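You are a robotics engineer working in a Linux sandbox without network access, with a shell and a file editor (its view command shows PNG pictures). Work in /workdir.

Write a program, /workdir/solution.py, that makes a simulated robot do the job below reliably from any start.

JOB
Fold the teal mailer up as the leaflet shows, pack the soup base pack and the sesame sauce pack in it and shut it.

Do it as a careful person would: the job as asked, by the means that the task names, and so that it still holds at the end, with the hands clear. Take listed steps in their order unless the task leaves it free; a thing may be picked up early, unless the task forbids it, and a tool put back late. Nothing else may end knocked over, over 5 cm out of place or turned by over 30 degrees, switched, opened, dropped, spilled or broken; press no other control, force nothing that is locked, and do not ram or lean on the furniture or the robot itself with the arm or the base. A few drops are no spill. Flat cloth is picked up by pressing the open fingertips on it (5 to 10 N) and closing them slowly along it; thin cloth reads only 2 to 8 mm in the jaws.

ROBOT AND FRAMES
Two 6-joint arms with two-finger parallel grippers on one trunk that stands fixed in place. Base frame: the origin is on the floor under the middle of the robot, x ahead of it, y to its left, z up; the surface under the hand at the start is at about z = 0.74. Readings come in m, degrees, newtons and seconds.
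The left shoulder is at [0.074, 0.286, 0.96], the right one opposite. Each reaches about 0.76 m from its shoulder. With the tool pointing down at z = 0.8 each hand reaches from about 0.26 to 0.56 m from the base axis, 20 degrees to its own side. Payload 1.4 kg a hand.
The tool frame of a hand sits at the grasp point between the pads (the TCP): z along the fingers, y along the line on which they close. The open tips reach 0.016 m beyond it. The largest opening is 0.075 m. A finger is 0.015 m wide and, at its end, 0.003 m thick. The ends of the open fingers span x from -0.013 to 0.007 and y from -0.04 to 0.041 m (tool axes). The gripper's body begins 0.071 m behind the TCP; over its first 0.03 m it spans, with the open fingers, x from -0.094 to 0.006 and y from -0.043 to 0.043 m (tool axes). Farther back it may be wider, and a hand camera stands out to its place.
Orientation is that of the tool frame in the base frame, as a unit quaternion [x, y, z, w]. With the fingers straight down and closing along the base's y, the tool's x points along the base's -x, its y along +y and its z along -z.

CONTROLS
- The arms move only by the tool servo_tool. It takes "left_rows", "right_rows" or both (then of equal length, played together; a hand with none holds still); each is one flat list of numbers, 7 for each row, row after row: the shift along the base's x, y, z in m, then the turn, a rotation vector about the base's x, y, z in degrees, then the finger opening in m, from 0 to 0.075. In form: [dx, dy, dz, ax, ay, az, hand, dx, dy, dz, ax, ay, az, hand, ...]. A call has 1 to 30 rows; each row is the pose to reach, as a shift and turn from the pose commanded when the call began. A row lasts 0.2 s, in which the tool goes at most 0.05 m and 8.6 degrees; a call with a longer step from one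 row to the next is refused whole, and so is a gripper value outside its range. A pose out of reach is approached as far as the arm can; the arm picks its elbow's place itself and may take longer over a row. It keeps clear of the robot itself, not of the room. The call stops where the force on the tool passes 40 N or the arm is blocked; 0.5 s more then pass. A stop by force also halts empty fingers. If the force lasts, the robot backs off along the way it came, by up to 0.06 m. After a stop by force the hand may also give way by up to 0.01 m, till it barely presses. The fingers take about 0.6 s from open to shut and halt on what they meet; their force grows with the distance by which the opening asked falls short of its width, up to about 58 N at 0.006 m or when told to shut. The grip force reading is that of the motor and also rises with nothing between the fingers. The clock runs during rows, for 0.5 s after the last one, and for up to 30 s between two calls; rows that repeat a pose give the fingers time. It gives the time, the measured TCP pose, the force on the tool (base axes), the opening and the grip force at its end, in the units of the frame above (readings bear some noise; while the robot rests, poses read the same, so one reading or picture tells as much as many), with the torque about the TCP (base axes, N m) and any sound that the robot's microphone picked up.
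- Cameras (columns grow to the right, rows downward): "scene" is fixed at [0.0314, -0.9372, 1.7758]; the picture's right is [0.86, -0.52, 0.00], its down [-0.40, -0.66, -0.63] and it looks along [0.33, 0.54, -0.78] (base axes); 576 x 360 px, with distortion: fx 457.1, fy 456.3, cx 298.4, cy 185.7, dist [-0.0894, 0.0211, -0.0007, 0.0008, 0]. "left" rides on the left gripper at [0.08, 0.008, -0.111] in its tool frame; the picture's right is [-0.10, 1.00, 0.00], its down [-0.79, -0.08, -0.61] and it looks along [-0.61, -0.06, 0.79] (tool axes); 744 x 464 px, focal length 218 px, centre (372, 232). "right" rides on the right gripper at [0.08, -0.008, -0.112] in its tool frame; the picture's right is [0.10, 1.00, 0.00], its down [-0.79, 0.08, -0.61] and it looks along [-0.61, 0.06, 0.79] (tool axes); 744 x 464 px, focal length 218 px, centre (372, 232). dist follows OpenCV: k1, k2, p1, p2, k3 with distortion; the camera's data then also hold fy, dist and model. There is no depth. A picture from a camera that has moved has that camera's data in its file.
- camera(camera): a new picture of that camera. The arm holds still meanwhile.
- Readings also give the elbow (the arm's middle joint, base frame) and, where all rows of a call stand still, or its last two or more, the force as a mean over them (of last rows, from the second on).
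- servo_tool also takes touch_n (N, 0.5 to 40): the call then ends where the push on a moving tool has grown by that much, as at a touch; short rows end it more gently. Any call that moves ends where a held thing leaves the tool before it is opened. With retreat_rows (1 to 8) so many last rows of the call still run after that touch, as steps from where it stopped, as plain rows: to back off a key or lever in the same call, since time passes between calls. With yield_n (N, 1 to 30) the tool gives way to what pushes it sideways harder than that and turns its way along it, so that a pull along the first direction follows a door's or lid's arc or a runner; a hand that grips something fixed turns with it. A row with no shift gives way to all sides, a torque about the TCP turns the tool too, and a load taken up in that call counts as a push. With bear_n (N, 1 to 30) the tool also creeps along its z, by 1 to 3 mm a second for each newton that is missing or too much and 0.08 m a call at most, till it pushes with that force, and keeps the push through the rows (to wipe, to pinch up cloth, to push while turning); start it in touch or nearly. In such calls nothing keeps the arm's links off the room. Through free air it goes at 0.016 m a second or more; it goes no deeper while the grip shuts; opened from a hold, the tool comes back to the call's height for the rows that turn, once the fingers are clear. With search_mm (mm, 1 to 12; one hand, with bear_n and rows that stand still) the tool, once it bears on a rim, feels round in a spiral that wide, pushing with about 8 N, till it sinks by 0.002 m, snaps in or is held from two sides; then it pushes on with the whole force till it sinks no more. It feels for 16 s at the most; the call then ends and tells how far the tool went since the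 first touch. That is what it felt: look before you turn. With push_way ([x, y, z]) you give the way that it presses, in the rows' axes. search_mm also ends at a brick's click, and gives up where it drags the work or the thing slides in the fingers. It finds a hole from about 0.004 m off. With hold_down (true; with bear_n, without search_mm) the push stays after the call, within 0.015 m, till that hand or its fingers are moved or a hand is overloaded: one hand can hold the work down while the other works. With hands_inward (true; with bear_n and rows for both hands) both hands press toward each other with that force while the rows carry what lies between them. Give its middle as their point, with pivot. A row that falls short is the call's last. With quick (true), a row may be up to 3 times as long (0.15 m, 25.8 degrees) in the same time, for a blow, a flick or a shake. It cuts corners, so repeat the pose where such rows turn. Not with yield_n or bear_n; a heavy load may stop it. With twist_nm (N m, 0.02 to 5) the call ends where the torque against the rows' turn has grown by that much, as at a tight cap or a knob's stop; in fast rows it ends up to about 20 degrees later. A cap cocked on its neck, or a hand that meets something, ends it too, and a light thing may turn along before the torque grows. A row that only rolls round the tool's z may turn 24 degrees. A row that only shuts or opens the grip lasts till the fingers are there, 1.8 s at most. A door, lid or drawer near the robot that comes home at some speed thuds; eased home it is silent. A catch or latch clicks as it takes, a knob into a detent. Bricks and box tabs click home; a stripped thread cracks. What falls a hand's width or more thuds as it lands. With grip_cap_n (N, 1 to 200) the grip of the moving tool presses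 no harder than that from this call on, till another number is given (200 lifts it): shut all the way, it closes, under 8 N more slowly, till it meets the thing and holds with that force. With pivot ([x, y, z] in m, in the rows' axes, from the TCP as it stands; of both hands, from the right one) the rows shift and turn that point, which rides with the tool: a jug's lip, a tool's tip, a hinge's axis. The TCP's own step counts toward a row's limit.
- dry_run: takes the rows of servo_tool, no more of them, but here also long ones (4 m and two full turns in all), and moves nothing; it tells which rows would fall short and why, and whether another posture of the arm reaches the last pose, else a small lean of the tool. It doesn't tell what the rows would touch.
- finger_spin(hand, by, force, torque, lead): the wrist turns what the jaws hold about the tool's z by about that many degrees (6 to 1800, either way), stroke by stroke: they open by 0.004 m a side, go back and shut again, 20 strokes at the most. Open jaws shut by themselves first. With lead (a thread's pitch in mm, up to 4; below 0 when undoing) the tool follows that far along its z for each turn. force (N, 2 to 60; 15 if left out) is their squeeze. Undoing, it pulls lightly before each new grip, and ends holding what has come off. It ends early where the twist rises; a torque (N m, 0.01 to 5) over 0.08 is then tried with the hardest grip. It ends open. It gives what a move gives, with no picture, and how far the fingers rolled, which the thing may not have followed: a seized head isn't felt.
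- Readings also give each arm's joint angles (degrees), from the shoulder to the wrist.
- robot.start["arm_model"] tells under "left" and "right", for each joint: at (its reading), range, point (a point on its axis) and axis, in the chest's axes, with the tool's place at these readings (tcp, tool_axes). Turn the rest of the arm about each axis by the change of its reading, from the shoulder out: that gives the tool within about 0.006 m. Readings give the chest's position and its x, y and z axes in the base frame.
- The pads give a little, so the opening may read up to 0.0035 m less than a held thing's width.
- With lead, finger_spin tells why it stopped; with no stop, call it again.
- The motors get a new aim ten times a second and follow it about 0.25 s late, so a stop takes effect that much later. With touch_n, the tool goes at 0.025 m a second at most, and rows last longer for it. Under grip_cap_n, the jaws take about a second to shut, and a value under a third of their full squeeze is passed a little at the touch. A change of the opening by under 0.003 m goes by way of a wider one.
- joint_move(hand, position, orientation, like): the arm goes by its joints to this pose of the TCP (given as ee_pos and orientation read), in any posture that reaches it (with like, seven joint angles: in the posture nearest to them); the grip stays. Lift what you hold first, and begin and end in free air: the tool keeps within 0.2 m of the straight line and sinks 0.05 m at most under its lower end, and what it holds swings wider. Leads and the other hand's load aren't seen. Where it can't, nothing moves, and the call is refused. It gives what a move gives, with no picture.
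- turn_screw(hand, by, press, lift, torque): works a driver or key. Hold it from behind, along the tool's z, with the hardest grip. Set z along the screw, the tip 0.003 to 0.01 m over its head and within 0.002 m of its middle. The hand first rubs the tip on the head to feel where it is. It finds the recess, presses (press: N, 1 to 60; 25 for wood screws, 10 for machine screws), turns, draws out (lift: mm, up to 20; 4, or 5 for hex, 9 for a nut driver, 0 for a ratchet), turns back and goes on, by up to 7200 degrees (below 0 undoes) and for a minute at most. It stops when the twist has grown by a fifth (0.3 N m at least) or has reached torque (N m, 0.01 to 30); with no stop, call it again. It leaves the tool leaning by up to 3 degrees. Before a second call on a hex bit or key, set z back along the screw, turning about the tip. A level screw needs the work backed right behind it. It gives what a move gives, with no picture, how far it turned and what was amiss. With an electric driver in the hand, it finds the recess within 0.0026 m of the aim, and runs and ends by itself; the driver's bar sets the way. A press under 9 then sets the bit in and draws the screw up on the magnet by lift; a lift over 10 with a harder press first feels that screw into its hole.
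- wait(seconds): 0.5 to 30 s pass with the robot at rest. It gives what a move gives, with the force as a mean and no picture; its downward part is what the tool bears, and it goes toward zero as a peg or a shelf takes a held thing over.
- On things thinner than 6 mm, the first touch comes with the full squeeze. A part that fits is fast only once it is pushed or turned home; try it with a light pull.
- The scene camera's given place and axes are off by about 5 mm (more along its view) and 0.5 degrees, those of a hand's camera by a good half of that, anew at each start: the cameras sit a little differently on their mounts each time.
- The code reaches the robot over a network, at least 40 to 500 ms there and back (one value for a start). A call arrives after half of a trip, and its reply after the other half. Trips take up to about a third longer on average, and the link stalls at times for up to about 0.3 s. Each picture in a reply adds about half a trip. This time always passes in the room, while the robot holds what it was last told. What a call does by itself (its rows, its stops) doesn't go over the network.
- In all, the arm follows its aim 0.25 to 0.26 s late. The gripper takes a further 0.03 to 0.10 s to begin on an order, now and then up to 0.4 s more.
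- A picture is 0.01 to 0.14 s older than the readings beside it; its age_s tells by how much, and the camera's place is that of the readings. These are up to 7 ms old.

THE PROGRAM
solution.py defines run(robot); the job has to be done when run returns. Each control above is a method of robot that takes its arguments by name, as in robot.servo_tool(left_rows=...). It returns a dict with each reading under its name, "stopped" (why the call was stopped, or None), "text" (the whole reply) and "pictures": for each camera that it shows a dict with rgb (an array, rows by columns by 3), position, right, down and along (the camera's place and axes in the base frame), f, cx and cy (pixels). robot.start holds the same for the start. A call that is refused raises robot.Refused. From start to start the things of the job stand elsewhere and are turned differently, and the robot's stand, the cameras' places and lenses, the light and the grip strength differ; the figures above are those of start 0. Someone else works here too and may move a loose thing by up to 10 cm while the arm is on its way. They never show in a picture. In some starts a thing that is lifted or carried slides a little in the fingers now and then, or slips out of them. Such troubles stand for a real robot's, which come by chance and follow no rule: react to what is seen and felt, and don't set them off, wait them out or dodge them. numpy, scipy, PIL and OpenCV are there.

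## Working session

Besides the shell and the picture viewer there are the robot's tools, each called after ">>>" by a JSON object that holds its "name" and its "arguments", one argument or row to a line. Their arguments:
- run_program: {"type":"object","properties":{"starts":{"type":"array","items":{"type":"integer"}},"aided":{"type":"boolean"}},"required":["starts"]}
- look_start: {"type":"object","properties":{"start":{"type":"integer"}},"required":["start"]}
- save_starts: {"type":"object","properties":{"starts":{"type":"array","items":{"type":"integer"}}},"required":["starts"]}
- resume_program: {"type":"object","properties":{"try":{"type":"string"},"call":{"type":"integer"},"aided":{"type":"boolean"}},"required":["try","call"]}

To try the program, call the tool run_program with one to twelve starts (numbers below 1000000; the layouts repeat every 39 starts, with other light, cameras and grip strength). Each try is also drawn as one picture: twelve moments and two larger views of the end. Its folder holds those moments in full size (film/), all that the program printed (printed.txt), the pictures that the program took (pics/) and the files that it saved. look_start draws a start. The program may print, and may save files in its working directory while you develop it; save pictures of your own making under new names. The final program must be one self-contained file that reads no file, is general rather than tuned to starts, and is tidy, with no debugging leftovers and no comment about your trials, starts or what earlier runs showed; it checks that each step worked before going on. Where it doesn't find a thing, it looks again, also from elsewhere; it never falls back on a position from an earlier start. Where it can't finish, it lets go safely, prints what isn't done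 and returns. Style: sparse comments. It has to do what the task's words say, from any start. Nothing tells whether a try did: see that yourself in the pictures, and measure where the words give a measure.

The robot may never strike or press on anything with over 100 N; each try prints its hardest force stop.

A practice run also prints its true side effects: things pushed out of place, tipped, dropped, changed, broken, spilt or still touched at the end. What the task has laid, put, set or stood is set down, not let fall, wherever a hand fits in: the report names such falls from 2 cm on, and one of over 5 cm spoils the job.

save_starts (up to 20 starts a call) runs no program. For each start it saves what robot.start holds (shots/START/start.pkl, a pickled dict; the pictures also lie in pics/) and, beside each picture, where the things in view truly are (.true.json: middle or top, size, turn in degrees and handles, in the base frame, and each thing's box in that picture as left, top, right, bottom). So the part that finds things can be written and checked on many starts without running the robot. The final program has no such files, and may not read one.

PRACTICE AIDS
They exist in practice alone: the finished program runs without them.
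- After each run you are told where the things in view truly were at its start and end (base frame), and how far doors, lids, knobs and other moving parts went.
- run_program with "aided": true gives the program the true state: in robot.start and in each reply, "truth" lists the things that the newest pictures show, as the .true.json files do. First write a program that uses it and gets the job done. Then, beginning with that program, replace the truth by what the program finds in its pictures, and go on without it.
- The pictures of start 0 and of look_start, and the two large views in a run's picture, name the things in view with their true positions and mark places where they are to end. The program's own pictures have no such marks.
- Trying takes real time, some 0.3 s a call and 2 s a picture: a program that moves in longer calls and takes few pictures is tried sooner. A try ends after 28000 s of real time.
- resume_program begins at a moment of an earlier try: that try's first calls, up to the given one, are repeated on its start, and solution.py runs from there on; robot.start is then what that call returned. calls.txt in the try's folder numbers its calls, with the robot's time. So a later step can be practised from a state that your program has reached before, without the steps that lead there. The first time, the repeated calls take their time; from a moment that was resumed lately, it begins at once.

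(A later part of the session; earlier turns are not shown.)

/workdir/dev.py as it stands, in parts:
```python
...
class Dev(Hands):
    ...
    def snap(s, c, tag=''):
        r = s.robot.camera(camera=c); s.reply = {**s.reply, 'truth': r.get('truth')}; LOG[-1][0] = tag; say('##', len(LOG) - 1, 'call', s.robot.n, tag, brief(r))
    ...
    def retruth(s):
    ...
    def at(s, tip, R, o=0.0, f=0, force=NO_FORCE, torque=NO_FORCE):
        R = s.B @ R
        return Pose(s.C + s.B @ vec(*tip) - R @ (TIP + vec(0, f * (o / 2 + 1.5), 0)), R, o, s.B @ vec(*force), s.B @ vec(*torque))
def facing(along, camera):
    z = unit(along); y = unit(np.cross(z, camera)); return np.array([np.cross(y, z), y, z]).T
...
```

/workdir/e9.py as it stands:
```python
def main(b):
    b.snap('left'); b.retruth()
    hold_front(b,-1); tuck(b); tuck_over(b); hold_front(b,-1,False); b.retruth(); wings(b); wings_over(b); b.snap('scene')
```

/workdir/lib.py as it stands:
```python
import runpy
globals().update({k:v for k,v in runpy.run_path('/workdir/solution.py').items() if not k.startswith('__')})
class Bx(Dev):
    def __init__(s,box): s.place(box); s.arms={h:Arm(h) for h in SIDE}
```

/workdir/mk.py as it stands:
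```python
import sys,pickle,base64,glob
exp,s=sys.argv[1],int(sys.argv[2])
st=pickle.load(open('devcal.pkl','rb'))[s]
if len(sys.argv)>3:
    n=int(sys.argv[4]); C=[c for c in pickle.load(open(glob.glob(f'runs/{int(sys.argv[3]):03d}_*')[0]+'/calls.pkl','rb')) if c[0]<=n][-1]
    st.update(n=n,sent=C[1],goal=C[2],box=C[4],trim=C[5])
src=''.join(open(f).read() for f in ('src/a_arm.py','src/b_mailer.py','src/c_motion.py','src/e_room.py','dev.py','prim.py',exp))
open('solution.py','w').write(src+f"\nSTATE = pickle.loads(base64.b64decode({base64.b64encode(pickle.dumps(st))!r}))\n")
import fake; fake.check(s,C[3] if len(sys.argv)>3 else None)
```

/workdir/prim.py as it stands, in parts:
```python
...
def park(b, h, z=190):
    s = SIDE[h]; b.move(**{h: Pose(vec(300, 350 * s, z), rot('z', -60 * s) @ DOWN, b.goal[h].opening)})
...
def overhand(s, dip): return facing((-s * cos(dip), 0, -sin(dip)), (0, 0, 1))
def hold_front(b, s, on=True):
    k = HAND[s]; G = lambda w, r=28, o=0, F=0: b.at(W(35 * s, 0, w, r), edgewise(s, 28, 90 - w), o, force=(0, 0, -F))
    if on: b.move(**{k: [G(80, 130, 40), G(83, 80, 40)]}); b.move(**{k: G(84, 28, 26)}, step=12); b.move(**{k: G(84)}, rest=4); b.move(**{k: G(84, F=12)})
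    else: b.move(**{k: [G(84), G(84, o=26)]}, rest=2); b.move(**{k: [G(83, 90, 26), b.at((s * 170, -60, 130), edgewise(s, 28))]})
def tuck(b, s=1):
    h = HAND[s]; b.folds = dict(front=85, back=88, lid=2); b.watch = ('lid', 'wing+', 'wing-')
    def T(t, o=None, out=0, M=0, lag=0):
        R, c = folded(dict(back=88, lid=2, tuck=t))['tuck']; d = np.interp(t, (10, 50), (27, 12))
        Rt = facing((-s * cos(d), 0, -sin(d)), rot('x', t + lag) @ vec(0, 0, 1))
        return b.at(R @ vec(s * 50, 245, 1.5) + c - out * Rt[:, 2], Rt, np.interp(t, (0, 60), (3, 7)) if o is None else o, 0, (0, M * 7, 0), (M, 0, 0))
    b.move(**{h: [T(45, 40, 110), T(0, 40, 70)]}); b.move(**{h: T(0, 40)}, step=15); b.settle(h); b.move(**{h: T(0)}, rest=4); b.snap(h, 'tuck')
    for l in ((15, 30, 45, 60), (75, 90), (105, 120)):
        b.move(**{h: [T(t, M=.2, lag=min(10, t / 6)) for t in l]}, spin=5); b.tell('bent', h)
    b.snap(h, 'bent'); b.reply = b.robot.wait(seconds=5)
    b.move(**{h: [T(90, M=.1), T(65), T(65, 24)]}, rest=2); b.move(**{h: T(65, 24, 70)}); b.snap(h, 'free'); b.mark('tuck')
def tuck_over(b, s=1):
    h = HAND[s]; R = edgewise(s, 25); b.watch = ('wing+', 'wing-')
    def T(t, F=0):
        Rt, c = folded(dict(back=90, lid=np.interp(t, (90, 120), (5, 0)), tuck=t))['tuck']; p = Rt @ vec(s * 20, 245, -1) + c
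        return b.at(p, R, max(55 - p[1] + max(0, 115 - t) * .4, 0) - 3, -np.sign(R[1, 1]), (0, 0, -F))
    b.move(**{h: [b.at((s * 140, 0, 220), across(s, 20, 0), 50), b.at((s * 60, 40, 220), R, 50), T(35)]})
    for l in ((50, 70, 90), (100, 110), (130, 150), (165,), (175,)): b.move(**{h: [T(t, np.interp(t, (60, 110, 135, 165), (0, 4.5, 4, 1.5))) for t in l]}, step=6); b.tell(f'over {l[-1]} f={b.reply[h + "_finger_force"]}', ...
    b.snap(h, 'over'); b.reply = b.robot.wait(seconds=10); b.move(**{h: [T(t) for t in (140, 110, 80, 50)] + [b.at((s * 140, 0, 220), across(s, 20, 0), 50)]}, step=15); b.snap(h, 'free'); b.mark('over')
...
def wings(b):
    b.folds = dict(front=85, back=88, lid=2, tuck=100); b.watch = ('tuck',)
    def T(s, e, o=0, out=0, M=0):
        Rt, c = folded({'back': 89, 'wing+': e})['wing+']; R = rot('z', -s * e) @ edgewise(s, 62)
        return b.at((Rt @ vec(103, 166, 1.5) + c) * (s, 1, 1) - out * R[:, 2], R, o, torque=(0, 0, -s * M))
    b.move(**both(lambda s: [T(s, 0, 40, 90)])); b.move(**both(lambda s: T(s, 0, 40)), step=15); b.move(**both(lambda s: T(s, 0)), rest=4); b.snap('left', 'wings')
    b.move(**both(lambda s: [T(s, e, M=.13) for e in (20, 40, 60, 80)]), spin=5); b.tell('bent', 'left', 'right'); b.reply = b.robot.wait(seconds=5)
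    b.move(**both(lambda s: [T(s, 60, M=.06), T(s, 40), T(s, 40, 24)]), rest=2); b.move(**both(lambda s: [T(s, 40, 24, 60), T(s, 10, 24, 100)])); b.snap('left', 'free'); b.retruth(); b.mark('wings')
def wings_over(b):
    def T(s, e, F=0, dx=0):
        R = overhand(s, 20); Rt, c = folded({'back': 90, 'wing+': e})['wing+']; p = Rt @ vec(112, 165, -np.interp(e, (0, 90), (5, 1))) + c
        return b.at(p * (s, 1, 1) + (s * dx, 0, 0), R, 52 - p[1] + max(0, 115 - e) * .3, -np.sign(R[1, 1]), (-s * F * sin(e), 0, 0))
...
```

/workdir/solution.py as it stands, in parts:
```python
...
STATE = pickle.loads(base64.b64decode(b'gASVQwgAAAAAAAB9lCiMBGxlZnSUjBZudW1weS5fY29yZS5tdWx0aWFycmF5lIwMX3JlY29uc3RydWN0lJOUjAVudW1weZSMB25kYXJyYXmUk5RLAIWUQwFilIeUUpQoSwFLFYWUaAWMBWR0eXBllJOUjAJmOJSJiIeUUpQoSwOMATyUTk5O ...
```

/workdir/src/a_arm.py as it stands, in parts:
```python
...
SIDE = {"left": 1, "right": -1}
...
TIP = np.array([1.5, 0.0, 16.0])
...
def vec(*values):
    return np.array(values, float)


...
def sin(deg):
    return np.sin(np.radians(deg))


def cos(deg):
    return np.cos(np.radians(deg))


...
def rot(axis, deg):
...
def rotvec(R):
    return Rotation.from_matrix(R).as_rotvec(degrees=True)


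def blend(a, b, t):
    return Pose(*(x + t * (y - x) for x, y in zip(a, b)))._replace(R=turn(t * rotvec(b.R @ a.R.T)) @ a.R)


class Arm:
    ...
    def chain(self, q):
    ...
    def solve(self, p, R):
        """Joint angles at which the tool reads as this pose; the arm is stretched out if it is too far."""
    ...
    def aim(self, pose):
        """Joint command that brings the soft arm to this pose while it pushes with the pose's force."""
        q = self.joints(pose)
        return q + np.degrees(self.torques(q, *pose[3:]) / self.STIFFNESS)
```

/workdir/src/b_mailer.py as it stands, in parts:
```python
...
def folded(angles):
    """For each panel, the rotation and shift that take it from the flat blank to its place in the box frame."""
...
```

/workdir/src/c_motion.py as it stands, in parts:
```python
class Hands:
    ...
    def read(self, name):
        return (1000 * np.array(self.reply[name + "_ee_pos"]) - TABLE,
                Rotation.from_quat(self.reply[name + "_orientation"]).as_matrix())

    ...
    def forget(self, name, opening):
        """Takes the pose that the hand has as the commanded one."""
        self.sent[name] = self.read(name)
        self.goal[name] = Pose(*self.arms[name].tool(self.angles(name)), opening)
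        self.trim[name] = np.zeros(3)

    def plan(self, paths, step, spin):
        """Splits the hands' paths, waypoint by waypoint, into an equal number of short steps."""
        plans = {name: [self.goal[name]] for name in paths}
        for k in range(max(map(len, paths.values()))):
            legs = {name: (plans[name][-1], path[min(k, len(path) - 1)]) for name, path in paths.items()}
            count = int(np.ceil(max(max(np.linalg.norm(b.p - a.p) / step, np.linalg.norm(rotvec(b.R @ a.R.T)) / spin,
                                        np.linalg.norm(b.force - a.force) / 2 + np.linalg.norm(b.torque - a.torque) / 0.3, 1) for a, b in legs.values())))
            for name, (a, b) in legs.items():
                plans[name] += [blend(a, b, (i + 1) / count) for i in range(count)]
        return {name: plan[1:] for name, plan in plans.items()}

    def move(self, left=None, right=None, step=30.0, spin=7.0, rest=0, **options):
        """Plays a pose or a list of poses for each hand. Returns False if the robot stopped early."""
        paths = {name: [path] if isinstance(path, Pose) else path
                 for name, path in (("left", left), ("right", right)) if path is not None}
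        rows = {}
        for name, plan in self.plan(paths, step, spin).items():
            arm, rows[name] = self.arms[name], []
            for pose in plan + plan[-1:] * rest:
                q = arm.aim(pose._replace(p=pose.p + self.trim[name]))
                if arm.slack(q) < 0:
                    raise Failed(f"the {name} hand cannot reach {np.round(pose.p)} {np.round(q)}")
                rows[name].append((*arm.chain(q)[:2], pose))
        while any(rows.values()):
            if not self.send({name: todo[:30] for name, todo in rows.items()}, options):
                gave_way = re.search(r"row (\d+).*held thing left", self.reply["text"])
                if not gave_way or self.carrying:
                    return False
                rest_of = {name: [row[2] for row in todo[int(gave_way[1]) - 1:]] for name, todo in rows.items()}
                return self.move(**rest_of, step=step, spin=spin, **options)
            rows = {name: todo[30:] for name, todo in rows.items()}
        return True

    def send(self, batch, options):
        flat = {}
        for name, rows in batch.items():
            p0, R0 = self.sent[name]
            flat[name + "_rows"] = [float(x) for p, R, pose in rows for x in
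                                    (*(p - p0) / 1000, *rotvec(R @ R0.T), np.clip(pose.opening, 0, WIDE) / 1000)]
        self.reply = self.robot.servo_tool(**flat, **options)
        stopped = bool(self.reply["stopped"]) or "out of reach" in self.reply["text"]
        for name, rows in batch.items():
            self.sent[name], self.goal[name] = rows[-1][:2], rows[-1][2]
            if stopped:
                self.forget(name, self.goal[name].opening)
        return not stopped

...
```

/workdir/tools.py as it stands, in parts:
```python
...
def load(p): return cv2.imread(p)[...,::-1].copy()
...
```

```bash
cd /workdir && cat > /tmp/s.py <<'E'
import sys; sys.path.insert(0,'/workdir')
from lib import *
s=1;h='right'
for box in ((372,-39,-96),(372,-39,-90),(400,-20,-90)):
  b=Bx(box)
  for hh in SIDE: b.arms[hh].errors=STATE[hh][0]
  for t,out in ((0,110),(0,70),(0,0),(30,0),(60,0),(90,0),(120,0),(65,70)):
    R, c = folded(dict(back=88, lid=2, tuck=t))['tuck']; d = np.interp(t, (10, 50), (27, 12))
    o=[]
    for e in (0,-.1,-.2):
        Rt = facing((-s * cos(d), e, -sin(d)), rot('x', t) @ vec(0, 0, 1))
        P=b.at(R @ vec(s * 50, 245, 1.5) + c - out * Rt[:, 2], Rt,0,0,(0,1.4*(t>0),0),(.2*(t>0),0,0)); o.append(b.arms[h].aim(P).round())
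    print(box,t,out,*o)
E
python3 /tmp/s.py
```

```text
(372, -39, -96) 0 110 [-12.  26. 102.  68.  27.  75.] [-12.  35.  89.  82.  29.  64.] [-11.  44.  74.  96.  31.  54.]
(372, -39, -96) 0 70 [ -7.  24. 108.  52.  26.  88.] [-6. 32. 96. 68. 27. 74.] [-6. 41. 83. 83. 28. 63.]
(372, -39, -96) 0 0 [  4.  25. 117.  23.  28. 110.] [  3.  31. 107.  40.  26.  96.] [ 3. 38. 95. 57. 26. 82.]
(372, -39, -96) 30 0 [  3.  28. 119.   8.  22.  83.] [  3.  34. 108.  29.  19.  68.] [ 3. 40. 95. 51. 18. 51.]
(372, -39, -96) 60 0 [  3.  31. 123. -13.  16.  67.] [  3.  36. 111.  14.  13.  48.] [ 4. 43. 96. 46. 11. 24.]
(372, -39, -96) 90 0 [  4.  31. 123. -15.  17.  40.] [  4.  35. 112.  11.  13.  22.] [ 5. 42. 97. 43. 11. -1.]
(372, -39, -96) 120 0 [  5.  30. 123. -16.  17.  12.] [  5.  34. 113.   9.  13.  -6.] [  5.  41.  98.  40.  11. -29.]
(372, -39, -96) 65 70 [ -8.  34. 108.  44.  11.  17.] [-7. 44. 92. 71. 12. -4.] [ -6.  53.  78.  92.  14. -19.]
(372, -39, -90) 0 110 [-11.  35.  88.  80.  28.  66.] [-10.  44.  74.  94.  30.  56.] [ -9.  55.  56. 109.  33.  48.]
(372, -39, -90) 0 70 [-5. 32. 96. 65. 27. 77.] [-5. 41. 82. 81. 28. 65.] [-4. 50. 68. 96. 30. 55.]
(372, -39, -90) 0 0 [  4.  31. 106.  38.  27.  98.] [ 4. 38. 94. 55. 26. 84.] [ 4. 45. 82. 72. 27. 71.]
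(372, -39, -90) 30 0 [  4.  34. 106.  28.  20.  68.] [ 4. 41. 94. 51. 19. 52.] [ 4. 49. 81. 71. 19. 37.]
(372, -39, -90) 60 0 [  4.  36. 110.  15.  13.  47.] [ 4. 44. 94. 47. 11. 23.] [ 5. 54. 77. 77. 12.  1.]
(372, -39, -90) 90 0 [  4.  36. 110.  12.  13.  21.] [ 5. 43. 95. 44. 11. -3.] [  6.  53.  78.  74.  12. -25.]
(372, -39, -90) 120 0 [  5.  34. 111.   9.  13.  -6.] [  6.  42.  96.  41.  11. -30.] [  6.  51.  79.  72.  12. -54.]
(372, -39, -90) 65 70 [-6. 45. 91. 71. 12. -4.] [ -5.  54.  75.  93.  14. -19.] [ -4.  63.  60. 109.  17. -29.]
(400, -20, -90) 0 110 [-7. 38. 82. 77. 27. 73.] [-7. 49. 64. 94. 29. 62.] [ -6.  62.  41. 113.  31.  52.]
(400, -20, -90) 0 70 [-2. 36. 89. 62. 26. 84.] [-2. 46. 74. 80. 27. 71.] [-2. 56. 55. 98. 29. 59.]
(400, -20, -90) 0 0 [  6.  36.  99.  36.  27. 103.] [ 6. 42. 86. 54. 26. 89.] [ 6. 51. 72. 73. 26. 75.]
(400, -20, -90) 30 0 [  6.  38. 100.  25.  20.  75.] [ 6. 45. 86. 48. 19. 59.] [ 6. 54. 71. 70. 19. 43.]
(400, -20, -90) 60 0 [  6.  40. 104.   7.  14.  57.] [ 6. 47. 88. 39. 12. 34.] [ 7. 58. 69. 73. 11. 10.]
(400, -20, -90) 90 0 [  7.  40. 104.   5.  14.  29.] [ 7. 46. 89. 36. 12.  8.] [  8.  57.  69.  70.  11. -16.]
(400, -20, -90) 120 0 [  7.  39. 105.   3.  15.   2.] [  8.  45.  90.  33.  12. -20.] [  8.  55.  71.  68.  11. -45.]
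(400, -20, -90) 65 70 [-3. 46. 86. 61. 11.  9.] [ -2.  58.  67.  89.  13. -10.] [ -1.  70.  45. 112.  15. -23.]
```

```bash
cd /workdir && python3 - <<'E'
s=open('prim.py').read()
s=s.replace("Rt = facing((-s * cos(d), 0, -sin(d)), rot('x', t + lag) @ vec(0, 0, 1))","Rt = facing((-s * cos(d), out / 700, -sin(d)), rot('x', t + lag) @ vec(0, 0, 1))").replace("R @ vec(s * 50, 245, 1.5) + c - out * Rt[:, 2], Rt, np.interp","R @ vec(s * (50 + out), 245 + out / 4, 1.5) + c, Rt, np.interp")
open('prim.py','w').write(s)
E
python3 mk.py e9.py 38 56 274
```

```text
EXC
File "/workdir/solution.py", line 758, in main
hold_front(b,-1); tuck(b); tuck_over(b); hold_front(b,-1,False); b.retruth(); wings(b); wings_over(b); b.snap('scene')
File "/workdir/solution.py", line 725, in tuck
b.move(**{h: [T(45, 40, 110), T(0, 40, 70)]}); b.move(**{h: T(0, 40)}, step=15); b.settle(h); b.move(**{h: T(0)}, rest=4); b.snap(h, 'tuck')
File "/workdir/solution.py", line 277, in move
raise Failed(f"the {name} hand cannot reach {np.round(pose.p)} {np.round(q)}")
<run_path>.Failed: the right hand cannot reach [ 326. -293.  197.] [-12.  29.  88.  89.  60. -36.]
```

```bash
cd /workdir && python3 - <<'E'
s=open('src/a_arm.py').read()
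s+='''
    def sweep(self, a, b):
        """Poses from a to b that keep the fingertips on a line and turn the wrist's joints evenly."""
        qa, qb = self.solve(a.p, a.R), self.solve(b.p, b.R)
        wide = np.linalg.norm(rotvec(b.R @ a.R.T)) > 25
        poses = []
        for t in np.linspace(0, 1, int(np.abs(qb - qa).max() / 13) + 2)[1:-1] if wide else ():
            q, tip = qa + t * (qb - qa), (1 - t) * (a.p + a.R @ TIP) + t * (b.p + b.R @ TIP)
            R = even = self.chain(q)[1]
            for _ in range(3):
                R = rot("z", self.side * (q[0] - self.solve(tip - R @ TIP, R)[0])) @ even
            poses.append(blend(a, b, t)._replace(p=tip - R @ TIP, R=R))
        return poses + [b]
'''
open('src/a_arm.py','w').write(s)
s=open('src/c_motion.py').read()
a=s.index('    def plan('); b=s.index('    def move(')
s=s[:a]+'''    def plan(self, paths, step, spin):
        """Splits the hands' paths, waypoint by waypoint, into an equal number of short steps."""
        def steps(a, b):
            return max(np.linalg.norm(b.p - a.p) / step, np.linalg.norm(rotvec(b.R @ a.R.T)) / spin,
                       np.linalg.norm(b.force - a.force) / 2 + np.linalg.norm(b.torque - a.torque) / 0.3)

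        plans = {name: [self.goal[name]] for name in paths}
        for k in range(max(map(len, paths.values()))):
            legs = {name: plans[name][-1:] + self.arms[name].sweep(plans[name][-1], path[min(k, len(path) - 1)])
                    for name, path in paths.items()}
            count = int(np.ceil(max(1, *((len(leg) - 1) * max(map(steps, leg, leg[1:])) for leg in legs.values()))))
            for name, leg in legs.items():
                for t in np.linspace(0, len(leg) - 1, count + 1)[1:-1]:
                    plans[name].append(blend(leg[int(t)], leg[int(t) + 1], t % 1))
                plans[name].append(leg[-1])
        return {name: plan[1:] for name, plan in plans.items()}

'''+s[b:]
open('src/c_motion.py','w').write(s)
E
python3 mk.py e9.py 38 56 274
```

```text
~ tuck gap=50 gapc=89 lbody=89 lcam=79 loff=-63 lslack=51 lx=229 r:lid=0 r:wing+=0 rbody=112 rcam=77 roff=-11 rslack=8 rx=272
~ over gap=-4 gapc=27 rbody=134 rcam=185 roff=-16 rslack=15 rx=376
~ wings gap=82 gapc=80 l:tuck=5 lbody=89 lcam=75 loff=-54 lslack=18 lx=219 r:tuck=5 rbody=148 rcam=75 roff=-2 rslack=16 rx=199
~ wing gap=81 gapc=73 lbody=51 lcam=118 loff=-6 lslack=1 lx=359 rbody=51 rcam=118 roff=-6 rslack=1 rx=294
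fake ok
```

>>> {"name": "resume_program", "arguments": {
  "try": "056_start38",
  "call": 274,
  "aided": true
}}

```text
start 38: the program ran to its end; ended at 598 s after 21 calls; force stops 0; side effects: kit box front is still touched; picture: runs/057_start38/film.png
truly, at the start (base frame, m): teal mailer middle [0.376, -0.141, 0.741], turned -92.0 degrees; soup base pack middle [0.367, 0.159, 0.748], turned 19.0 degrees; teal mailer inside top [0.38, -0.141, 0.743], turned -92.0 degrees; sesame sauce pack middle [0.517, 0.159, 0.748], turned 48.0 degrees; teal mailer right front ear middle [0.292, -0.245, 0.741], turned to -0.0 degrees (shut 90.0, open 0.0); teal mailer right outer wall middle [0.371, -0.259, 0.741], turned to -0.0 degrees (shut 90.0, open 0.0); teal mailer front wall middle [0.295, -0.137, 0.741], turned to 0.0 degrees (shut 90.0, open 0.0); teal mailer right wall top middle [0.37, -0.291, 0.741], turned to -0.0 degrees (shut 90.0, open 0.0); teal mailer right inner wall middle [0.368, -0.323, 0.741], turned to -0.0 degrees (shut 90.0, open 0.0); teal mailer right back ear middle [0.451, -0.251, 0.741], turned to 0.0 degrees (shut 90.0, open 0.0); teal mailer back wall middle [0.457, -0.144, 0.741], turned to -0.0 degrees (shut 90.0, open 0.0); teal mailer left front ear middle [0.301, -0.03, 0.741], turned to -0.0 degrees (shut 90.0, open 0.0); teal mailer left outer wall middle [0.381, -0.023, 0.741], turned to -0.0 degrees (shut 90.0, open 0.0); teal mailer right lid wing middle [0.532, -0.246, 0.741], turned to 0.0 degrees (shut 90.0, open 0.0); teal mailer left back ear middle [0.46, -0.036, 0.741], turned to 0.0 degrees (shut 90.0, open 0.0); teal mailer lid middle [0.536, -0.147, 0.741], turned to -0.0 degrees (shut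 90.0, open 0.0)
truly, at the end (base frame, m): teal mailer middle [0.374, -0.038, 0.741], turned -94.0 degrees; soup base pack middle [0.374, -0.035, 0.751], turned -95.0 degrees; teal mailer inside top [0.378, -0.038, 0.743], turned -94.0 degrees; sesame sauce pack middle [0.37, -0.034, 0.768], turned -94.0 degrees; teal mailer tuck flap middle [0.415, -0.041, 0.909], turned to 72.1 degrees (shut 90.0, open 0.0); teal mailer front wall middle [0.319, -0.033, 0.771], turned to 83.9 degrees (shut 90.0, open 0.0); teal mailer left front ear middle [0.348, 0.05, 0.772], turned to 89.4 degrees (shut 90.0, open 0.0); teal mailer left inner wall middle [0.38, 0.044, 0.773], turned to 99.2 degrees (shut 90.0, open 0.0); teal mailer left wall top middle [0.38, 0.047, 0.801], turned to 80.0 degrees (shut 90.0, open 0.0); teal mailer left outer wall middle [0.381, 0.051, 0.771], turned to 89.5 degrees (shut 90.0, open 0.0); teal mailer lid middle [0.435, -0.042, 0.85], turned to 1.5 degrees (shut 90.0, open 0.0); teal mailer right lid wing middle [0.427, -0.141, 0.85], turned to 1.4 degrees (shut 90.0, open 0.0); teal mailer back wall middle [0.428, -0.042, 0.771], turned to 84.0 degrees (shut 90.0, open 0.0); teal mailer right front ear middle [0.335, -0.12, 0.772], turned to 89.4 degrees (shut 90.0, open 0.0); teal mailer right wall top middle [0.367, -0.123, 0.801], turned to 78.2 degrees (shut 90.0, open 0.0); teal mailer right inner wall middle [0.367, -0.119, 0.773], turned to 100.9 degrees (shut 90.0, open 0.0)
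truly, parts that move: teal mailer right front ear turns from 90 (shut) to 0 (open) degrees: -0 at the start, -0 to 89.5 on the way, 89.4 at the end; teal mailer right outer wall turns from 90 (shut) to 0 (open) degrees: -0 at the start, -0 to 89.6 on the way, 89.6 at the end; teal mailer front wall turns from 90 (shut) to 0 (open) degrees: 0 at the start, 0 to 84.8 on the way, 83.9 at the end; teal mailer right wall top turns from 90 (shut) to 0 (open) degrees: -0 at the start, -0 to 78.3 on the way, 78.2 at the end; teal mailer right inner wall turns from 90 (shut) to 0 (open) degrees: -0 at the start, -0 to 100.9 on the way, 100.9 at the end; teal mailer right back ear turns from 90 (shut) to 0 (open) degrees: 0 at the start, 0 to 89.4 on the way, 89.4 at the end; teal mailer back wall turns from 90 (shut) to 0 (open) degrees: -0 at the start, -0 to 88.3 on the way, 84 at the end; teal mailer left front ear turns from 90 (shut) to 0 (open) degrees: -0 at the start, -0 to 89.6 on the way, 89.4 at the end
```

```bash
cd /workdir && ./ll 1 2 3
```

```text
## 0 call 275 box=[372,-39,741],-96,0 bw=88 fw=82
box [372. -39.] -95.8
## 1 call 284 tuck box=[372,-39,741],-96,0 bw=88 fw=83
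285 bent r: tip [51.2 27.1 175.2] miss [1.2 3.9 -2.2] F [0.4 -0.1 -0.4] o 8 | box=[375,-38,743],-94,2 bw=84 fw=85 l=6 tf=63
286 bent r: tip [52.8 23. 156.7] miss [2.8 4.5 -3.3] F [-2.6 -1.3 0.4] o 8 | box=[375,-38,742],-94,1 bw=84 fw=84 l=7 tf=93
287 bent r: tip [53.5 30. 138.6] miss [3.5 6.8 -3.9] F [3.5 0.8 1.1] o 8 | box=[375,-37,742],-94,1 fw=84 l=6 tf=124
## 2 call 288 bent box=[375,-37,742],-94,1 fw=84 l=6 tf=124
 !! 290 ['stopped in row 8 (right hand): the held thing left the tool; the commanded pose is now the measured one']
## 3 call 293 free box=[374,-38,741],-94,0 bw=84 fw=84 tf=72
 !! 295 ['right hand out of reach, approached as far as the arm can: row 6 (row 6: the arm would meet the other arm; short by 0.007 m and 0.0 degrees)']
EXC
stopped
```

```bash
cd /workdir && cat > e9.py <<'E'
def main(b):
    b.snap('left'); b.retruth()
    hold_front(b,-1,False); tuck_over(b); b.retruth(); wings(b); wings_over(b); b.snap('scene')
E
python3 mk.py e9.py 38 57 293
```

```text
~ over gap=84 gapc=82 lbody=89 lcam=79 loff=-54 lslack=44 lx=233 rbody=134 rcam=185 roff=-16 rslack=15 rx=376
~ wings gap=82 gapc=80 l:tuck=5 lbody=148 lcam=75 loff=-4 lslack=18 lx=219 r:tuck=5 rbody=148 rcam=75 roff=-2 rslack=16 rx=199
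~ wing gap=81 gapc=73 lbody=51 lcam=118 loff=-6 lslack=1 lx=359 rbody=51 rcam=118 roff=-6 rslack=1 rx=294
fake ok
```

>>> {"name": "resume_program", "arguments": {
  "try": "057_start38",
  "call": 293,
  "aided": true
}}

```text
start 38: the program ran to its end; ended at 648 s after 22 calls; force stops 0; side effects: none; picture: runs/058_start38/film.png
truly, at the start (base frame, m): teal mailer middle [0.376, -0.141, 0.741], turned -92.0 degrees; soup base pack middle [0.367, 0.159, 0.748], turned 19.0 degrees; teal mailer inside top [0.38, -0.141, 0.743], turned -92.0 degrees; sesame sauce pack middle [0.517, 0.159, 0.748], turned 48.0 degrees; teal mailer right front ear middle [0.292, -0.245, 0.741], turned to -0.0 degrees (shut 90.0, open 0.0); teal mailer right outer wall middle [0.371, -0.259, 0.741], turned to -0.0 degrees (shut 90.0, open 0.0); teal mailer front wall middle [0.295, -0.137, 0.741], turned to 0.0 degrees (shut 90.0, open 0.0); teal mailer right wall top middle [0.37, -0.291, 0.741], turned to -0.0 degrees (shut 90.0, open 0.0); teal mailer right inner wall middle [0.368, -0.323, 0.741], turned to -0.0 degrees (shut 90.0, open 0.0); teal mailer right back ear middle [0.451, -0.251, 0.741], turned to 0.0 degrees (shut 90.0, open 0.0); teal mailer back wall middle [0.457, -0.144, 0.741], turned to -0.0 degrees (shut 90.0, open 0.0); teal mailer left front ear middle [0.301, -0.03, 0.741], turned to -0.0 degrees (shut 90.0, open 0.0); teal mailer left outer wall middle [0.381, -0.023, 0.741], turned to -0.0 degrees (shut 90.0, open 0.0); teal mailer right lid wing middle [0.532, -0.246, 0.741], turned to 0.0 degrees (shut 90.0, open 0.0); teal mailer left back ear middle [0.46, -0.036, 0.741], turned to 0.0 degrees (shut 90.0, open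 0.0); teal mailer lid middle [0.536, -0.147, 0.741], turned to -0.0 degrees (shut 90.0, open 0.0)
truly, at the end (base frame, m): teal mailer middle [0.411, -0.079, 0.741], turned -106.0 degrees; soup base pack middle [0.41, -0.075, 0.751], turned -108.0 degrees; teal mailer inside top [0.415, -0.08, 0.743], turned -106.0 degrees; sesame sauce pack middle [0.406, -0.074, 0.768], turned -107.0 degrees; teal mailer right lid wing middle [0.433, -0.183, 0.851], turned to 38.8 degrees (shut 90.0, open 0.0); teal mailer left lid wing middle [0.5, -0.002, 0.85], turned to 0.2 degrees (shut 90.0, open 0.0); teal mailer right wall top middle [0.387, -0.161, 0.801], turned to 78.2 degrees (shut 90.0, open 0.0); teal mailer right back ear middle [0.419, -0.17, 0.772], turned to 89.4 degrees (shut 90.0, open 0.0); teal mailer left wall top middle [0.435, 0.003, 0.801], turned to 79.8 degrees (shut 90.0, open 0.0); teal mailer right outer wall middle [0.386, -0.164, 0.771], turned to 89.6 degrees (shut 90.0, open 0.0); teal mailer right inner wall middle [0.388, -0.157, 0.773], turned to 100.9 degrees (shut 90.0, open 0.0); teal mailer tuck flap middle [0.454, -0.092, 0.91], turned to 70.2 degrees (shut 90.0, open 0.0); teal mailer lid middle [0.472, -0.097, 0.85], turned to 1.5 degrees (shut 90.0, open 0.0); teal mailer right front ear middle [0.356, -0.152, 0.772], turned to 89.4 degrees (shut 90.0, open 0.0); teal mailer left back ear middle [0.466, -0.006, 0.772], turned to 89.4 degrees (shut 90.0, open 0.0); teal mailer left outer wall middle [0.436, 0.006, 0.771], turned to 89.5 degrees (shut 90.0, open 0.0)
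truly, parts that move: teal mailer right front ear turns from 90 (shut) to 0 (open) degrees: -0 at the start, -0 to 89.5 on the way, 89.4 at the end; teal mailer right outer wall turns from 90 (shut) to 0 (open) degrees: -0 at the start, -0 to 89.6 on the way, 89.6 at the end; teal mailer front wall turns from 90 (shut) to 0 (open) degrees: 0 at the start, 0 to 84.8 on the way, 83 at the end; teal mailer right wall top turns from 90 (shut) to 0 (open) degrees: -0 at the start, -0 to 78.3 on the way, 78.2 at the end; teal mailer right inner wall turns from 90 (shut) to 0 (open) degrees: -0 at the start, -0 to 100.9 on the way, 100.9 at the end; teal mailer right back ear turns from 90 (shut) to 0 (open) degrees: 0 at the start, 0 to 89.4 on the way, 89.4 at the end; teal mailer back wall turns from 90 (shut) to 0 (open) degrees: -0 at the start, -0 to 88.3 on the way, 82.6 at the end; teal mailer left front ear turns from 90 (shut) to 0 (open) degrees: -0 at the start, -0 to 89.6 on the way, 89.4 at the end
```

```bash
cd /workdir && ./ll 1 2 3 4 5 6
```

```text
## 0 call 294 box=[374,-38,741],-94,0 bw=84 fw=84 tf=72
box [374.1 -38.1] -94.4
298 over 90 f=0.3 r: tip [19.6 40. 159.1] miss [-0.4 3.6 0. ] F [0.6 -0.5 2.2] o 54 | box=[401,-69,741],-93,0 bw=84 fw=83 l=4 tf=101
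299 over 110 f=0.5 r: tip [19.5 40.8 151.3] miss [-0.5 4.7 2. ] F [-2.4 3.3 6.1] o 39 | box=[401,-69,741],-93,0 bw=84 fw=83 l=8 tf=117
300 over 150 f=0.0 r: tip [20.7 40. 131.5] miss [0.7 -3.4 0.6] F [-1.1 -1.1 3. ] o 20 | box=[401,-69,741],-93,0 bw=84 fw=83 l=4 tf=132
301 over 165 f=0.1 r: tip [21.4 40. 123.7] miss [1.4 -7.5 -3.1] F [0.2 -2. 0.6] o 12 | box=[401,-69,741],-93,0 bw=83 fw=83 tf=117
302 over 175 f=0.1 r: tip [21.4 42.3 123.1] miss [1.4 -8.1 -2.3] F [0.3 -1.6 0.8] o 7 | box=[401,-69,742],-93,1 bw=83 fw=83 l=-2 tf=111
## 1 call 303 over box=[401,-69,742],-93,1 bw=83 fw=83 l=-2 tf=111
## 2 call 306 free box=[404,-70,741],-93,0 tf=59
box [404.1 -69.7] -93.1
## 3 call 310 wings box=[408,-70,743],-103,1 bw=82 l=6 rlw=-9 tf=60
311 bent l: tip [-69.8 73.7 153. ] miss [11.7 45.8 36.5] F [-7. -1.3 0.1] o 0 r: tip [94.8 28.8 115.4] miss [13.3 0.9 -1. ] F [6.3 -1. 0.2] o 2 | box=[409,-79,741],-104,0 bw=83 l=8 rlw=73 tf=65
## 4 call 315 free box=[411,-79,741],-106,0 rlw=39 tf=70
box [411. -79.] -106.3
EXC
File "solution.py", line 777, in main
hold_front(b,-1,False); tuck_over(b); b.retruth(); wings(b); wings_over(b); b.snap('scene')
File "solution.py", line 770, in wings_over
b.move(**both(lambda s: [b.at((s * 180, 20, 150), rot('x', 80) @ overhand(s, 20)) if 0 else b.at((s * 180, 20, 150), across(s, 60, 0)), T(s, 20, 0, 50)])); b.move(**both(
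File "solution.py", line 296, in move
raise Failed(f"the {name} hand cannot reach {np.round(pose.p)} {np.round(q)}")
<run_path>.Failed: the left hand cannot reach [486. 101. 158.] [9. 75. 23. 94. 32. -20.]
```

View /workdir/runs/058_start38/film.png

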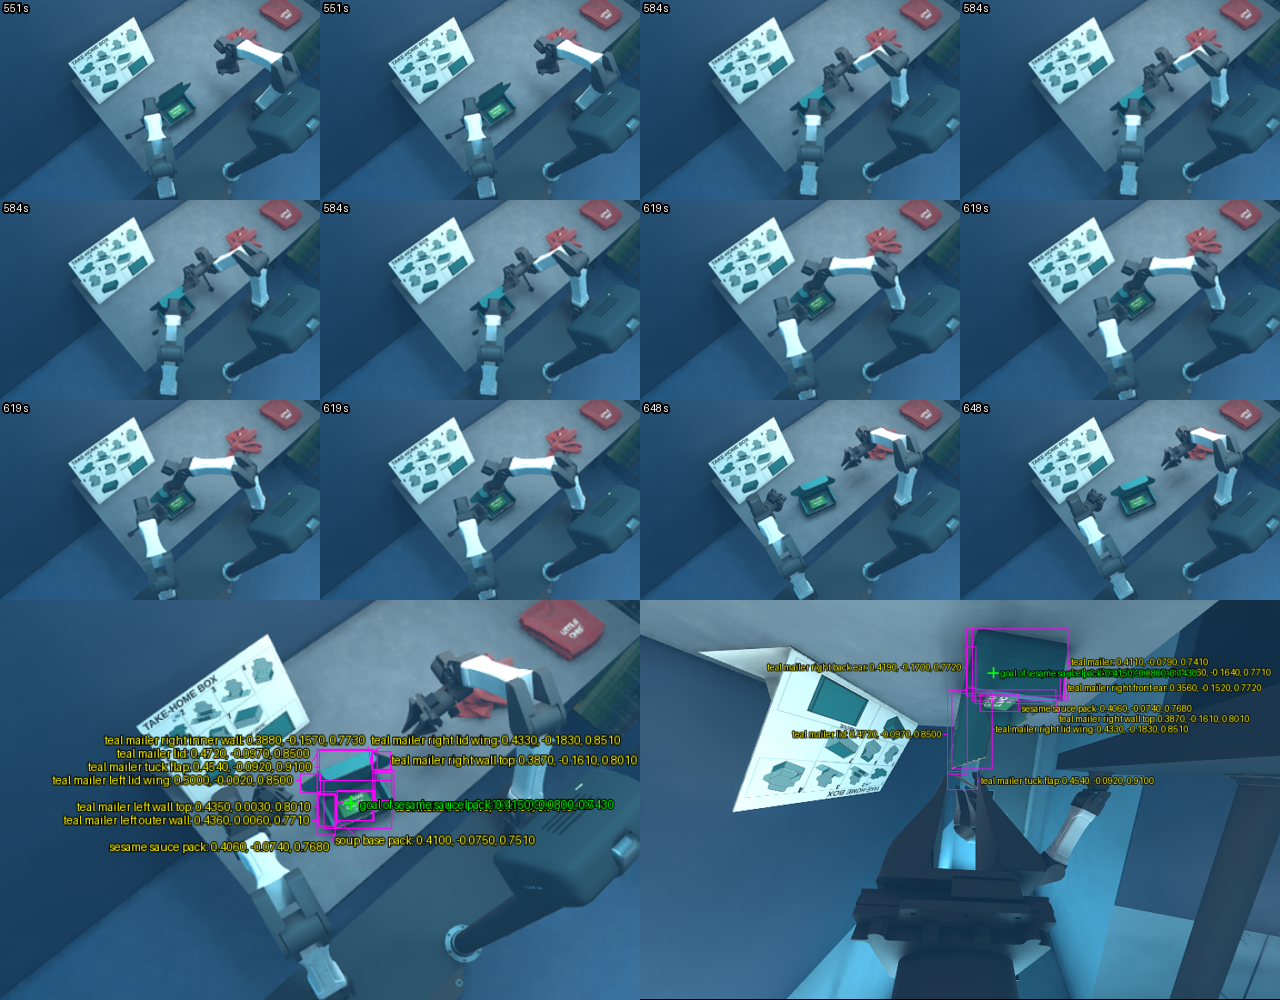

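```bash
cd /workdir && python3 - <<'E'
import pickle,numpy as np
C=pickle.load(open('runs/058_start38/calls.pkl','rb'))
for c in C[:7]:
    r=c[3]; T={t['name']:t for t in r['truth']}
    print(c[0],r['time'],T['teal mailer']['centre'],T['teal mailer']['yaw'],np.round(r['left_ee_pos'],3),np.round(r['right_ee_pos'],3),r['left_opening'],r['right_opening'])
E
```

```text
294 589.6 [0.374, -0.038, 0.741] -94.0 [ 0.322 -0.002  0.79 ] [ 0.37  -0.172  0.921] 0.0021 0.0243
295 592.4 [0.4, -0.069, 0.741] -93.0 [ 0.353 -0.038  0.819] [ 0.369 -0.172  0.921] 0.0261 0.0243
296 594.6 [0.401, -0.069, 0.741] -93.0 [0.365 0.096 0.919] [ 0.369 -0.172  0.921] 0.0 0.0243
297 600.6 [0.401, -0.069, 0.741] -93.0 [0.365 0.097 0.92 ] [ 0.425 -0.073  0.941] 0.0 0.0615
298 603.3 [0.401, -0.069, 0.741] -93.0 [0.365 0.097 0.92 ] [ 0.413 -0.072  0.911] 0.0 0.054
299 604.4 [0.401, -0.069, 0.741] -93.0 [0.365 0.097 0.92 ] [ 0.413 -0.073  0.903] 0.0 0.0393
300 605.8 [0.401, -0.069, 0.741] -93.0 [0.365 0.097 0.92 ] [ 0.413 -0.073  0.884] 0.0 0.0204
```

```bash
cd /workdir && python3 - <<'E'
s=open('src/c_motion.py').read()
s=s.replace('''        while any(rows.values()):
''','''        bearing = {name: goal for name, goal in self.goal.items() if goal.force.any()}
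        while any(rows.values()):
''').replace("return self.move(**rest_of, step","return self.move(**{**bearing, **rest_of}, step").replace('''            if stopped:
                self.forget(name, self.goal[name].opening)
''','''        for name in SIDE if self.reply["stopped"] else batch if stopped else ():
            self.forget(name, self.goal[name].opening)
''')
open('src/c_motion.py','w').write(s)
s=open('prim.py').read()
s=s.replace("b.move(**{h: [T(90, M=.1), T(65), T(65, 24)]}, rest=2); b.move(**{h: T(65, 24, 70)})","b.move(**{h: [T(100, 11, M=.1), T(72, 16), T(72, 24)]}, rest=2); b.move(**{h: T(72, 24, 70)})")
s=s.replace("0, (0, M * 7, 0), (M, 0, 0))","0, (0, M * 2, -M * 15), (M, 0, 0))").replace("folded(dict(back=88, lid=2, tuck=t))['tuck']; d =","folded(dict(back=88, lid=2 + 35 * M, tuck=t))['tuck']; d =").replace("rot('x', t + lag)","rot('x', t + lag + 30 * M)")
open('prim.py','w').write(s)
E
cat > e9.py <<'E'
def main(b):
    b.snap('left'); b.retruth(); park(b,'left')
    tuck(b); b.retruth(); tuck_over(b); b.retruth(); wings(b); wings_over(b); b.snap('scene')
E
python3 mk.py e9.py 38 56 274
```

```text
~ tuck gap=344 gapc=339 lbody=180 lcam=209 loff=-2 lslack=26 lx=296 r:lid=3 r:wing+=-1 rbody=114 rcam=66 roff=-14 rslack=8 rx=261
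~ over gap=251 gapc=260 rbody=136 rcam=185 roff=-16 rslack=15 rx=376
~ wings gap=82 gapc=80 l:tuck=5 lbody=148 lcam=75 loff=-4 lslack=18 lx=219 r:tuck=5 rbody=148 rcam=75 roff=-2 rslack=16 rx=199
~ wing gap=81 gapc=73 lbody=51 lcam=118 loff=-6 lslack=1 lx=359 rbody=51 rcam=118 roff=-6 rslack=1 rx=294
fake ok
```

>>> {"name": "resume_program", "arguments": {
  "try": "056_start38",
  "call": 274,
  "aided": true
}}

```text
start 38: the program ran to its end; ended at 648 s after 40 calls; force stops 0; side effects: kit box right dust is still touched; kit box left dust is still touched; picture: runs/059_start38/film.png
truly, at the start (base frame, m): teal mailer middle [0.376, -0.141, 0.741], turned -92.0 degrees; soup base pack middle [0.367, 0.159, 0.748], turned 19.0 degrees; teal mailer inside top [0.38, -0.141, 0.743], turned -92.0 degrees; sesame sauce pack middle [0.517, 0.159, 0.748], turned 48.0 degrees; teal mailer right front ear middle [0.292, -0.245, 0.741], turned to -0.0 degrees (shut 90.0, open 0.0); teal mailer right outer wall middle [0.371, -0.259, 0.741], turned to -0.0 degrees (shut 90.0, open 0.0); teal mailer front wall middle [0.295, -0.137, 0.741], turned to 0.0 degrees (shut 90.0, open 0.0); teal mailer right wall top middle [0.37, -0.291, 0.741], turned to -0.0 degrees (shut 90.0, open 0.0); teal mailer right inner wall middle [0.368, -0.323, 0.741], turned to -0.0 degrees (shut 90.0, open 0.0); teal mailer right back ear middle [0.451, -0.251, 0.741], turned to 0.0 degrees (shut 90.0, open 0.0); teal mailer back wall middle [0.457, -0.144, 0.741], turned to -0.0 degrees (shut 90.0, open 0.0); teal mailer left front ear middle [0.301, -0.03, 0.741], turned to -0.0 degrees (shut 90.0, open 0.0); teal mailer left outer wall middle [0.381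, -0.023, 0.741], turned to -0.0 degrees (shut 90.0, open 0.0); teal mailer right lid wing middle [0.532, -0.246, 0.741], turned to 0.0 degrees (shut 90.0, open 0.0); teal mailer left back ear middle [0.46, -0.036, 0.741], turned to 0.0 degrees (shut 90.0, open 0.0); teal mailer lid middle [0.536, -0.147, 0.741], turned to -0.0 degrees (shut 90.0, open 0.0)
truly, at the end (base frame, m): teal mailer middle [0.397, -0.04, 0.741], turned -91.0 degrees; soup base pack middle [0.393, -0.037, 0.751], turned -91.0 degrees; teal mailer inside top [0.401, -0.04, 0.743], turned -91.0 degrees; sesame sauce pack middle [0.387, -0.036, 0.768], turned -91.0 degrees; teal mailer right lid wing middle [0.416, -0.11, 0.843], turned to 109.4 degrees (shut 90.0, open 0.0); teal mailer left lid wing middle [0.418, 0.032, 0.843], turned to 102.7 degrees (shut 90.0, open 0.0); teal mailer right wall top middle [0.395, -0.125, 0.801], turned to 84.1 degrees (shut 90.0, open 0.0); teal mailer left wall top middle [0.399, 0.045, 0.801], turned to 84.1 degrees (shut 90.0, open 0.0); teal mailer lid middle [0.437, -0.041, 0.849], turned to 17.9 degrees (shut 90.0, open 0.0); teal mailer right inner wall middle [0.396, -0.121, 0.773], turned to 95.2 degrees (shut 90.0, open 0.0); teal mailer right outer wall middle [0.395, -0.128, 0.771], turned to 89.5 degrees (shut 90.0, open 0.0); teal mailer left inner wall middle [0.399, 0.042, 0.773], turned to 95.2 degrees (shut 90.0, open 0.0); teal mailer left outer wall middle [0.399, 0.049, 0.771], turned to 89.5 degrees (shut 90.0, open 0.0); teal mailer right front ear middle [0.363, -0.124, 0.772], turned to 89.4 degrees (shut 90.0, open 0.0); teal mailer tuck flap middle [0.4, -0.04, 0.907], turned to 49.8 degrees (shut 90.0, open 0.0); teal mailer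 left front ear middle [0.366, 0.046, 0.772], turned to 89.4 degrees (shut 90.0, open 0.0)
truly, parts that move: teal mailer right front ear turns from 90 (shut) to 0 (open) degrees: -0 at the start, -0 to 89.7 on the way, 89.4 at the end; teal mailer right outer wall turns from 90 (shut) to 0 (open) degrees: -0 at the start, -0 to 89.6 on the way, 89.5 at the end; teal mailer front wall turns from 90 (shut) to 0 (open) degrees: 0 at the start, 0 to 82.5 on the way, 82.5 at the end; teal mailer right wall top turns from 90 (shut) to 0 (open) degrees: -0 at the start, -0 to 84.1 on the way, 84.1 at the end; teal mailer right inner wall turns from 90 (shut) to 0 (open) degrees: -0 at the start, -0 to 100.9 on the way, 95.2 at the end; teal mailer right back ear turns from 90 (shut) to 0 (open) degrees: 0 at the start, 0 to 0 on the way, 0 at the end; teal mailer back wall turns from 90 (shut) to 0 (open) degrees: -0 at the start, -0 to 91.3 on the way, 90.8 at the end; teal mailer left front ear turns from 90 (shut) to 0 (open) degrees: -0 at the start, -0 to 89.7 on the way, 89.4 at the end
```

```bash
cd /workdir && ./ll 2 4 5 7 8 9
```

```text
## 0 call 275 box=[372,-39,741],-96,0 bw=88 fw=82
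box [372. -39.] -95.8
## 1 call 282 tuck box=[372,-39,741],-96,0 bw=88 fw=82
283 bent r: tip [52.4 12.1 166. ] miss [2.4 2.9 -6.9] F [-0.4 -2.6 2.9] o 8 | box=[383,-40,741],-75,0 bw=91 fw=82 l=24 tf=33
284 bent r: tip [54.1 6.7 147.9] miss [4.1 0. -7.1] F [-1. -0.5 0.6] o 8 | box=[392,-37,746],-70,4 bw=91 fw=82 l=29 rlw=-2 tf=62
285 bent r: tip [52.9 9.6 134.1] miss [2.9 -3.8 -4. ] F [-0.3 1.4 1.6] o 9 | box=[396,-46,752],-70,7 bw=91 fw=82 l=37 rlw=-5 tf=89
## 2 call 286 bent box=[396,-46,752],-70,7 bw=91 fw=82 l=37 llw=-4 rlw=-5 tf=89
## 3 call 290 free box=[400,-44,741],-85,0 bw=91 fw=82 l=19 tf=49
box [399.7 -44. ] -84.6
292 over 90 f=0.7 r: tip [24.2 29.8 154.6] miss [4.2 -6.6 -4.5] F [0.1 1.6 2.9] o 55 | box=[400,-44,741],-85,0 bw=91 fw=82 l=25 tf=50
293 over 110 f=0.5 r: tip [25.3 25. 147.7] miss [5.3 -11.1 -1.7] F [-0.8 0.2 4.6] o 39 | box=[400,-44,741],-84,0 bw=91 fw=82 l=30 tf=50
294 over 150 f=0.9 r: tip [20.7 31.3 137. ] miss [0.7 -12.1 6. ] F [2.5 -7. 5.4] o 20 | box=[426,-36,741],-79,0 bw=91 fw=82 l=41 llw=-4 rlw=-4 tf=50
295 over 165 f=0.0 r: tip [17.9 48.1 128.7] miss [-2.1 0.6 1.8] F [0.3 -2. 2.1] o 12 | box=[426,-36,741],-79,0 bw=91 fw=82 l=34 tf=50
296 over 175 f=0.1 r: tip [19. 52.2 126.4] miss [-1. 1.7 1. ] F [0.4 -1.1 1. ] o 6 | box=[426,-36,741],-79,0 bw=91 fw=82 l=30 tf=50
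## 4 call 297 over box=[426,-36,741],-79,0 bw=91 fw=82 l=30 tf=50
## 5 call 300 free box=[394,-41,741],-93,0 bw=91 fw=82 l=20 tf=50
box [394.3 -41.4] -92.8
## 6 call 304 wings box=[394,-40,741],-92,0 l=20 tf=50
305 bent l: tip [-98.7 25.5 109.6] miss [-17.2 -2.4 -6.8] F [-3.1 0.5 -2.2] o 0 r: tip [96.5 28.2 111.6] miss [15. 0.3 -4.8] F [3.5 -2. 2.1] o 0 | box=[402,-41,741],-92,0 l=14 llw=70 rlw=71 tf=50
## 7 call 309 free box=[400,-40,741],-92,0 l=19 llw=43 rlw=43 tf=50
box [399.7 -40.3] -91.7
312 wing 50 l: tip [-104.3 50.1 112. ] miss [-1.5 -0.8 -3. ] F [0.7 0.6 -1.4] o 44 r: tip [103.1 51.5 111.3] miss [0.3 0.5 -3.7] F [0.8 0.8 0.1] o 44 | box=[400,-40,741],-92,0 l=19 llw=43 rlw=43 tf=50
313 wing 80 l: tip [-86.5 40.7 113.2] miss [-0.5 -0.8 -1.8] F [-3.1 2.7 -1.9] o 45 r: tip [84.8 41.9 111.9] miss [-1.2 0.4 -3.1] F [0.1 -5. 0.7] o 45 | box=[396,-39,742],-92,0 l=18 llw=64 rlw=65 tf=50
314 wing 105 l: tip [-74.3 37.2 112.7] miss [-4. -0.3 -2.3] F [-3.8 0.7 -1.3] o 38 r: tip [72.3 39. 111.6] miss [1.9 1.5 -3.4] F [3.8 1.2 -2. ] o 38 | box=[397,-40,741],-91,0 l=18 llw=103 rlw=109 tf=50
EXC
File "solution.py", line 778, in main
tuck(b); b.retruth(); tuck_over(b); b.retruth(); wings(b); wings_over(b); b.snap('scene')
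File "solution.py", line 773, in wings_over
b.move(**both(lambda s: [T(s, e, np.interp(e, (38, 80), (0, 3.7))) for e in l]), step=6); b.tell(f'wing {l[-1]}', 'left', 'right')
File "solution.py", line 296, in move
raise Failed(f"the {name} hand cannot reach {np.round(pose.p)} {np.round(q)}")
<run_path>.Failed: the left hand cannot reach [439. 36. 119.] [15. 46. 113. -11. 24. 119.]
```

```bash
cd /workdir && python3 - <<'E'
s=open('prim.py').read()
s=s.replace("0, (0, M * 2, -M * 15), (M, 0, 0))","0, (0, M * 8, 0), (M, 0, 0))").replace("lid=2 + 35 * M, tuck=t","lid=2, tuck=t").replace("rot('x', t + lag + 30 * M)","rot('x', t + lag)")
s=s.replace("R = overhand(s, 20); Rt, c = folded({'back': 90","R = rot('z', s * 4) @ overhand(s, 20); Rt, c = folded({'back': 90")
open('prim.py','w').write(s)
E
cat > e9.py <<'E'
def main(b):
    b.snap('left'); b.retruth(); hold_front(b,-1)
    tuck(b); hold_front(b,-1,False); b.retruth(); tuck_over(b); b.retruth(); wings(b); wings_over(b); b.snap('scene')
E
python3 mk.py e9.py 38 56 274
```

```text
~ tuck gap=50 gapc=88 lbody=89 lcam=79 loff=-63 lslack=51 lx=229 r:lid=0 r:wing+=-1 rbody=113 rcam=77 roff=-12 rslack=8 rx=272
~ over gap=84 gapc=82 lbody=89 lcam=79 loff=-54 lslack=44 lx=233 rbody=136 rcam=185 roff=-16 rslack=15 rx=376
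~ wings gap=82 gapc=80 l:tuck=5 lbody=148 lcam=75 loff=-4 lslack=18 lx=219 r:tuck=5 rbody=148 rcam=75 roff=-2 rslack=16 rx=199
~ wing gap=79 gapc=72 lbody=51 lcam=118 loff=-6 lslack=12 lx=359 rbody=51 rcam=118 roff=-6 rslack=11 rx=294
fake ok
```

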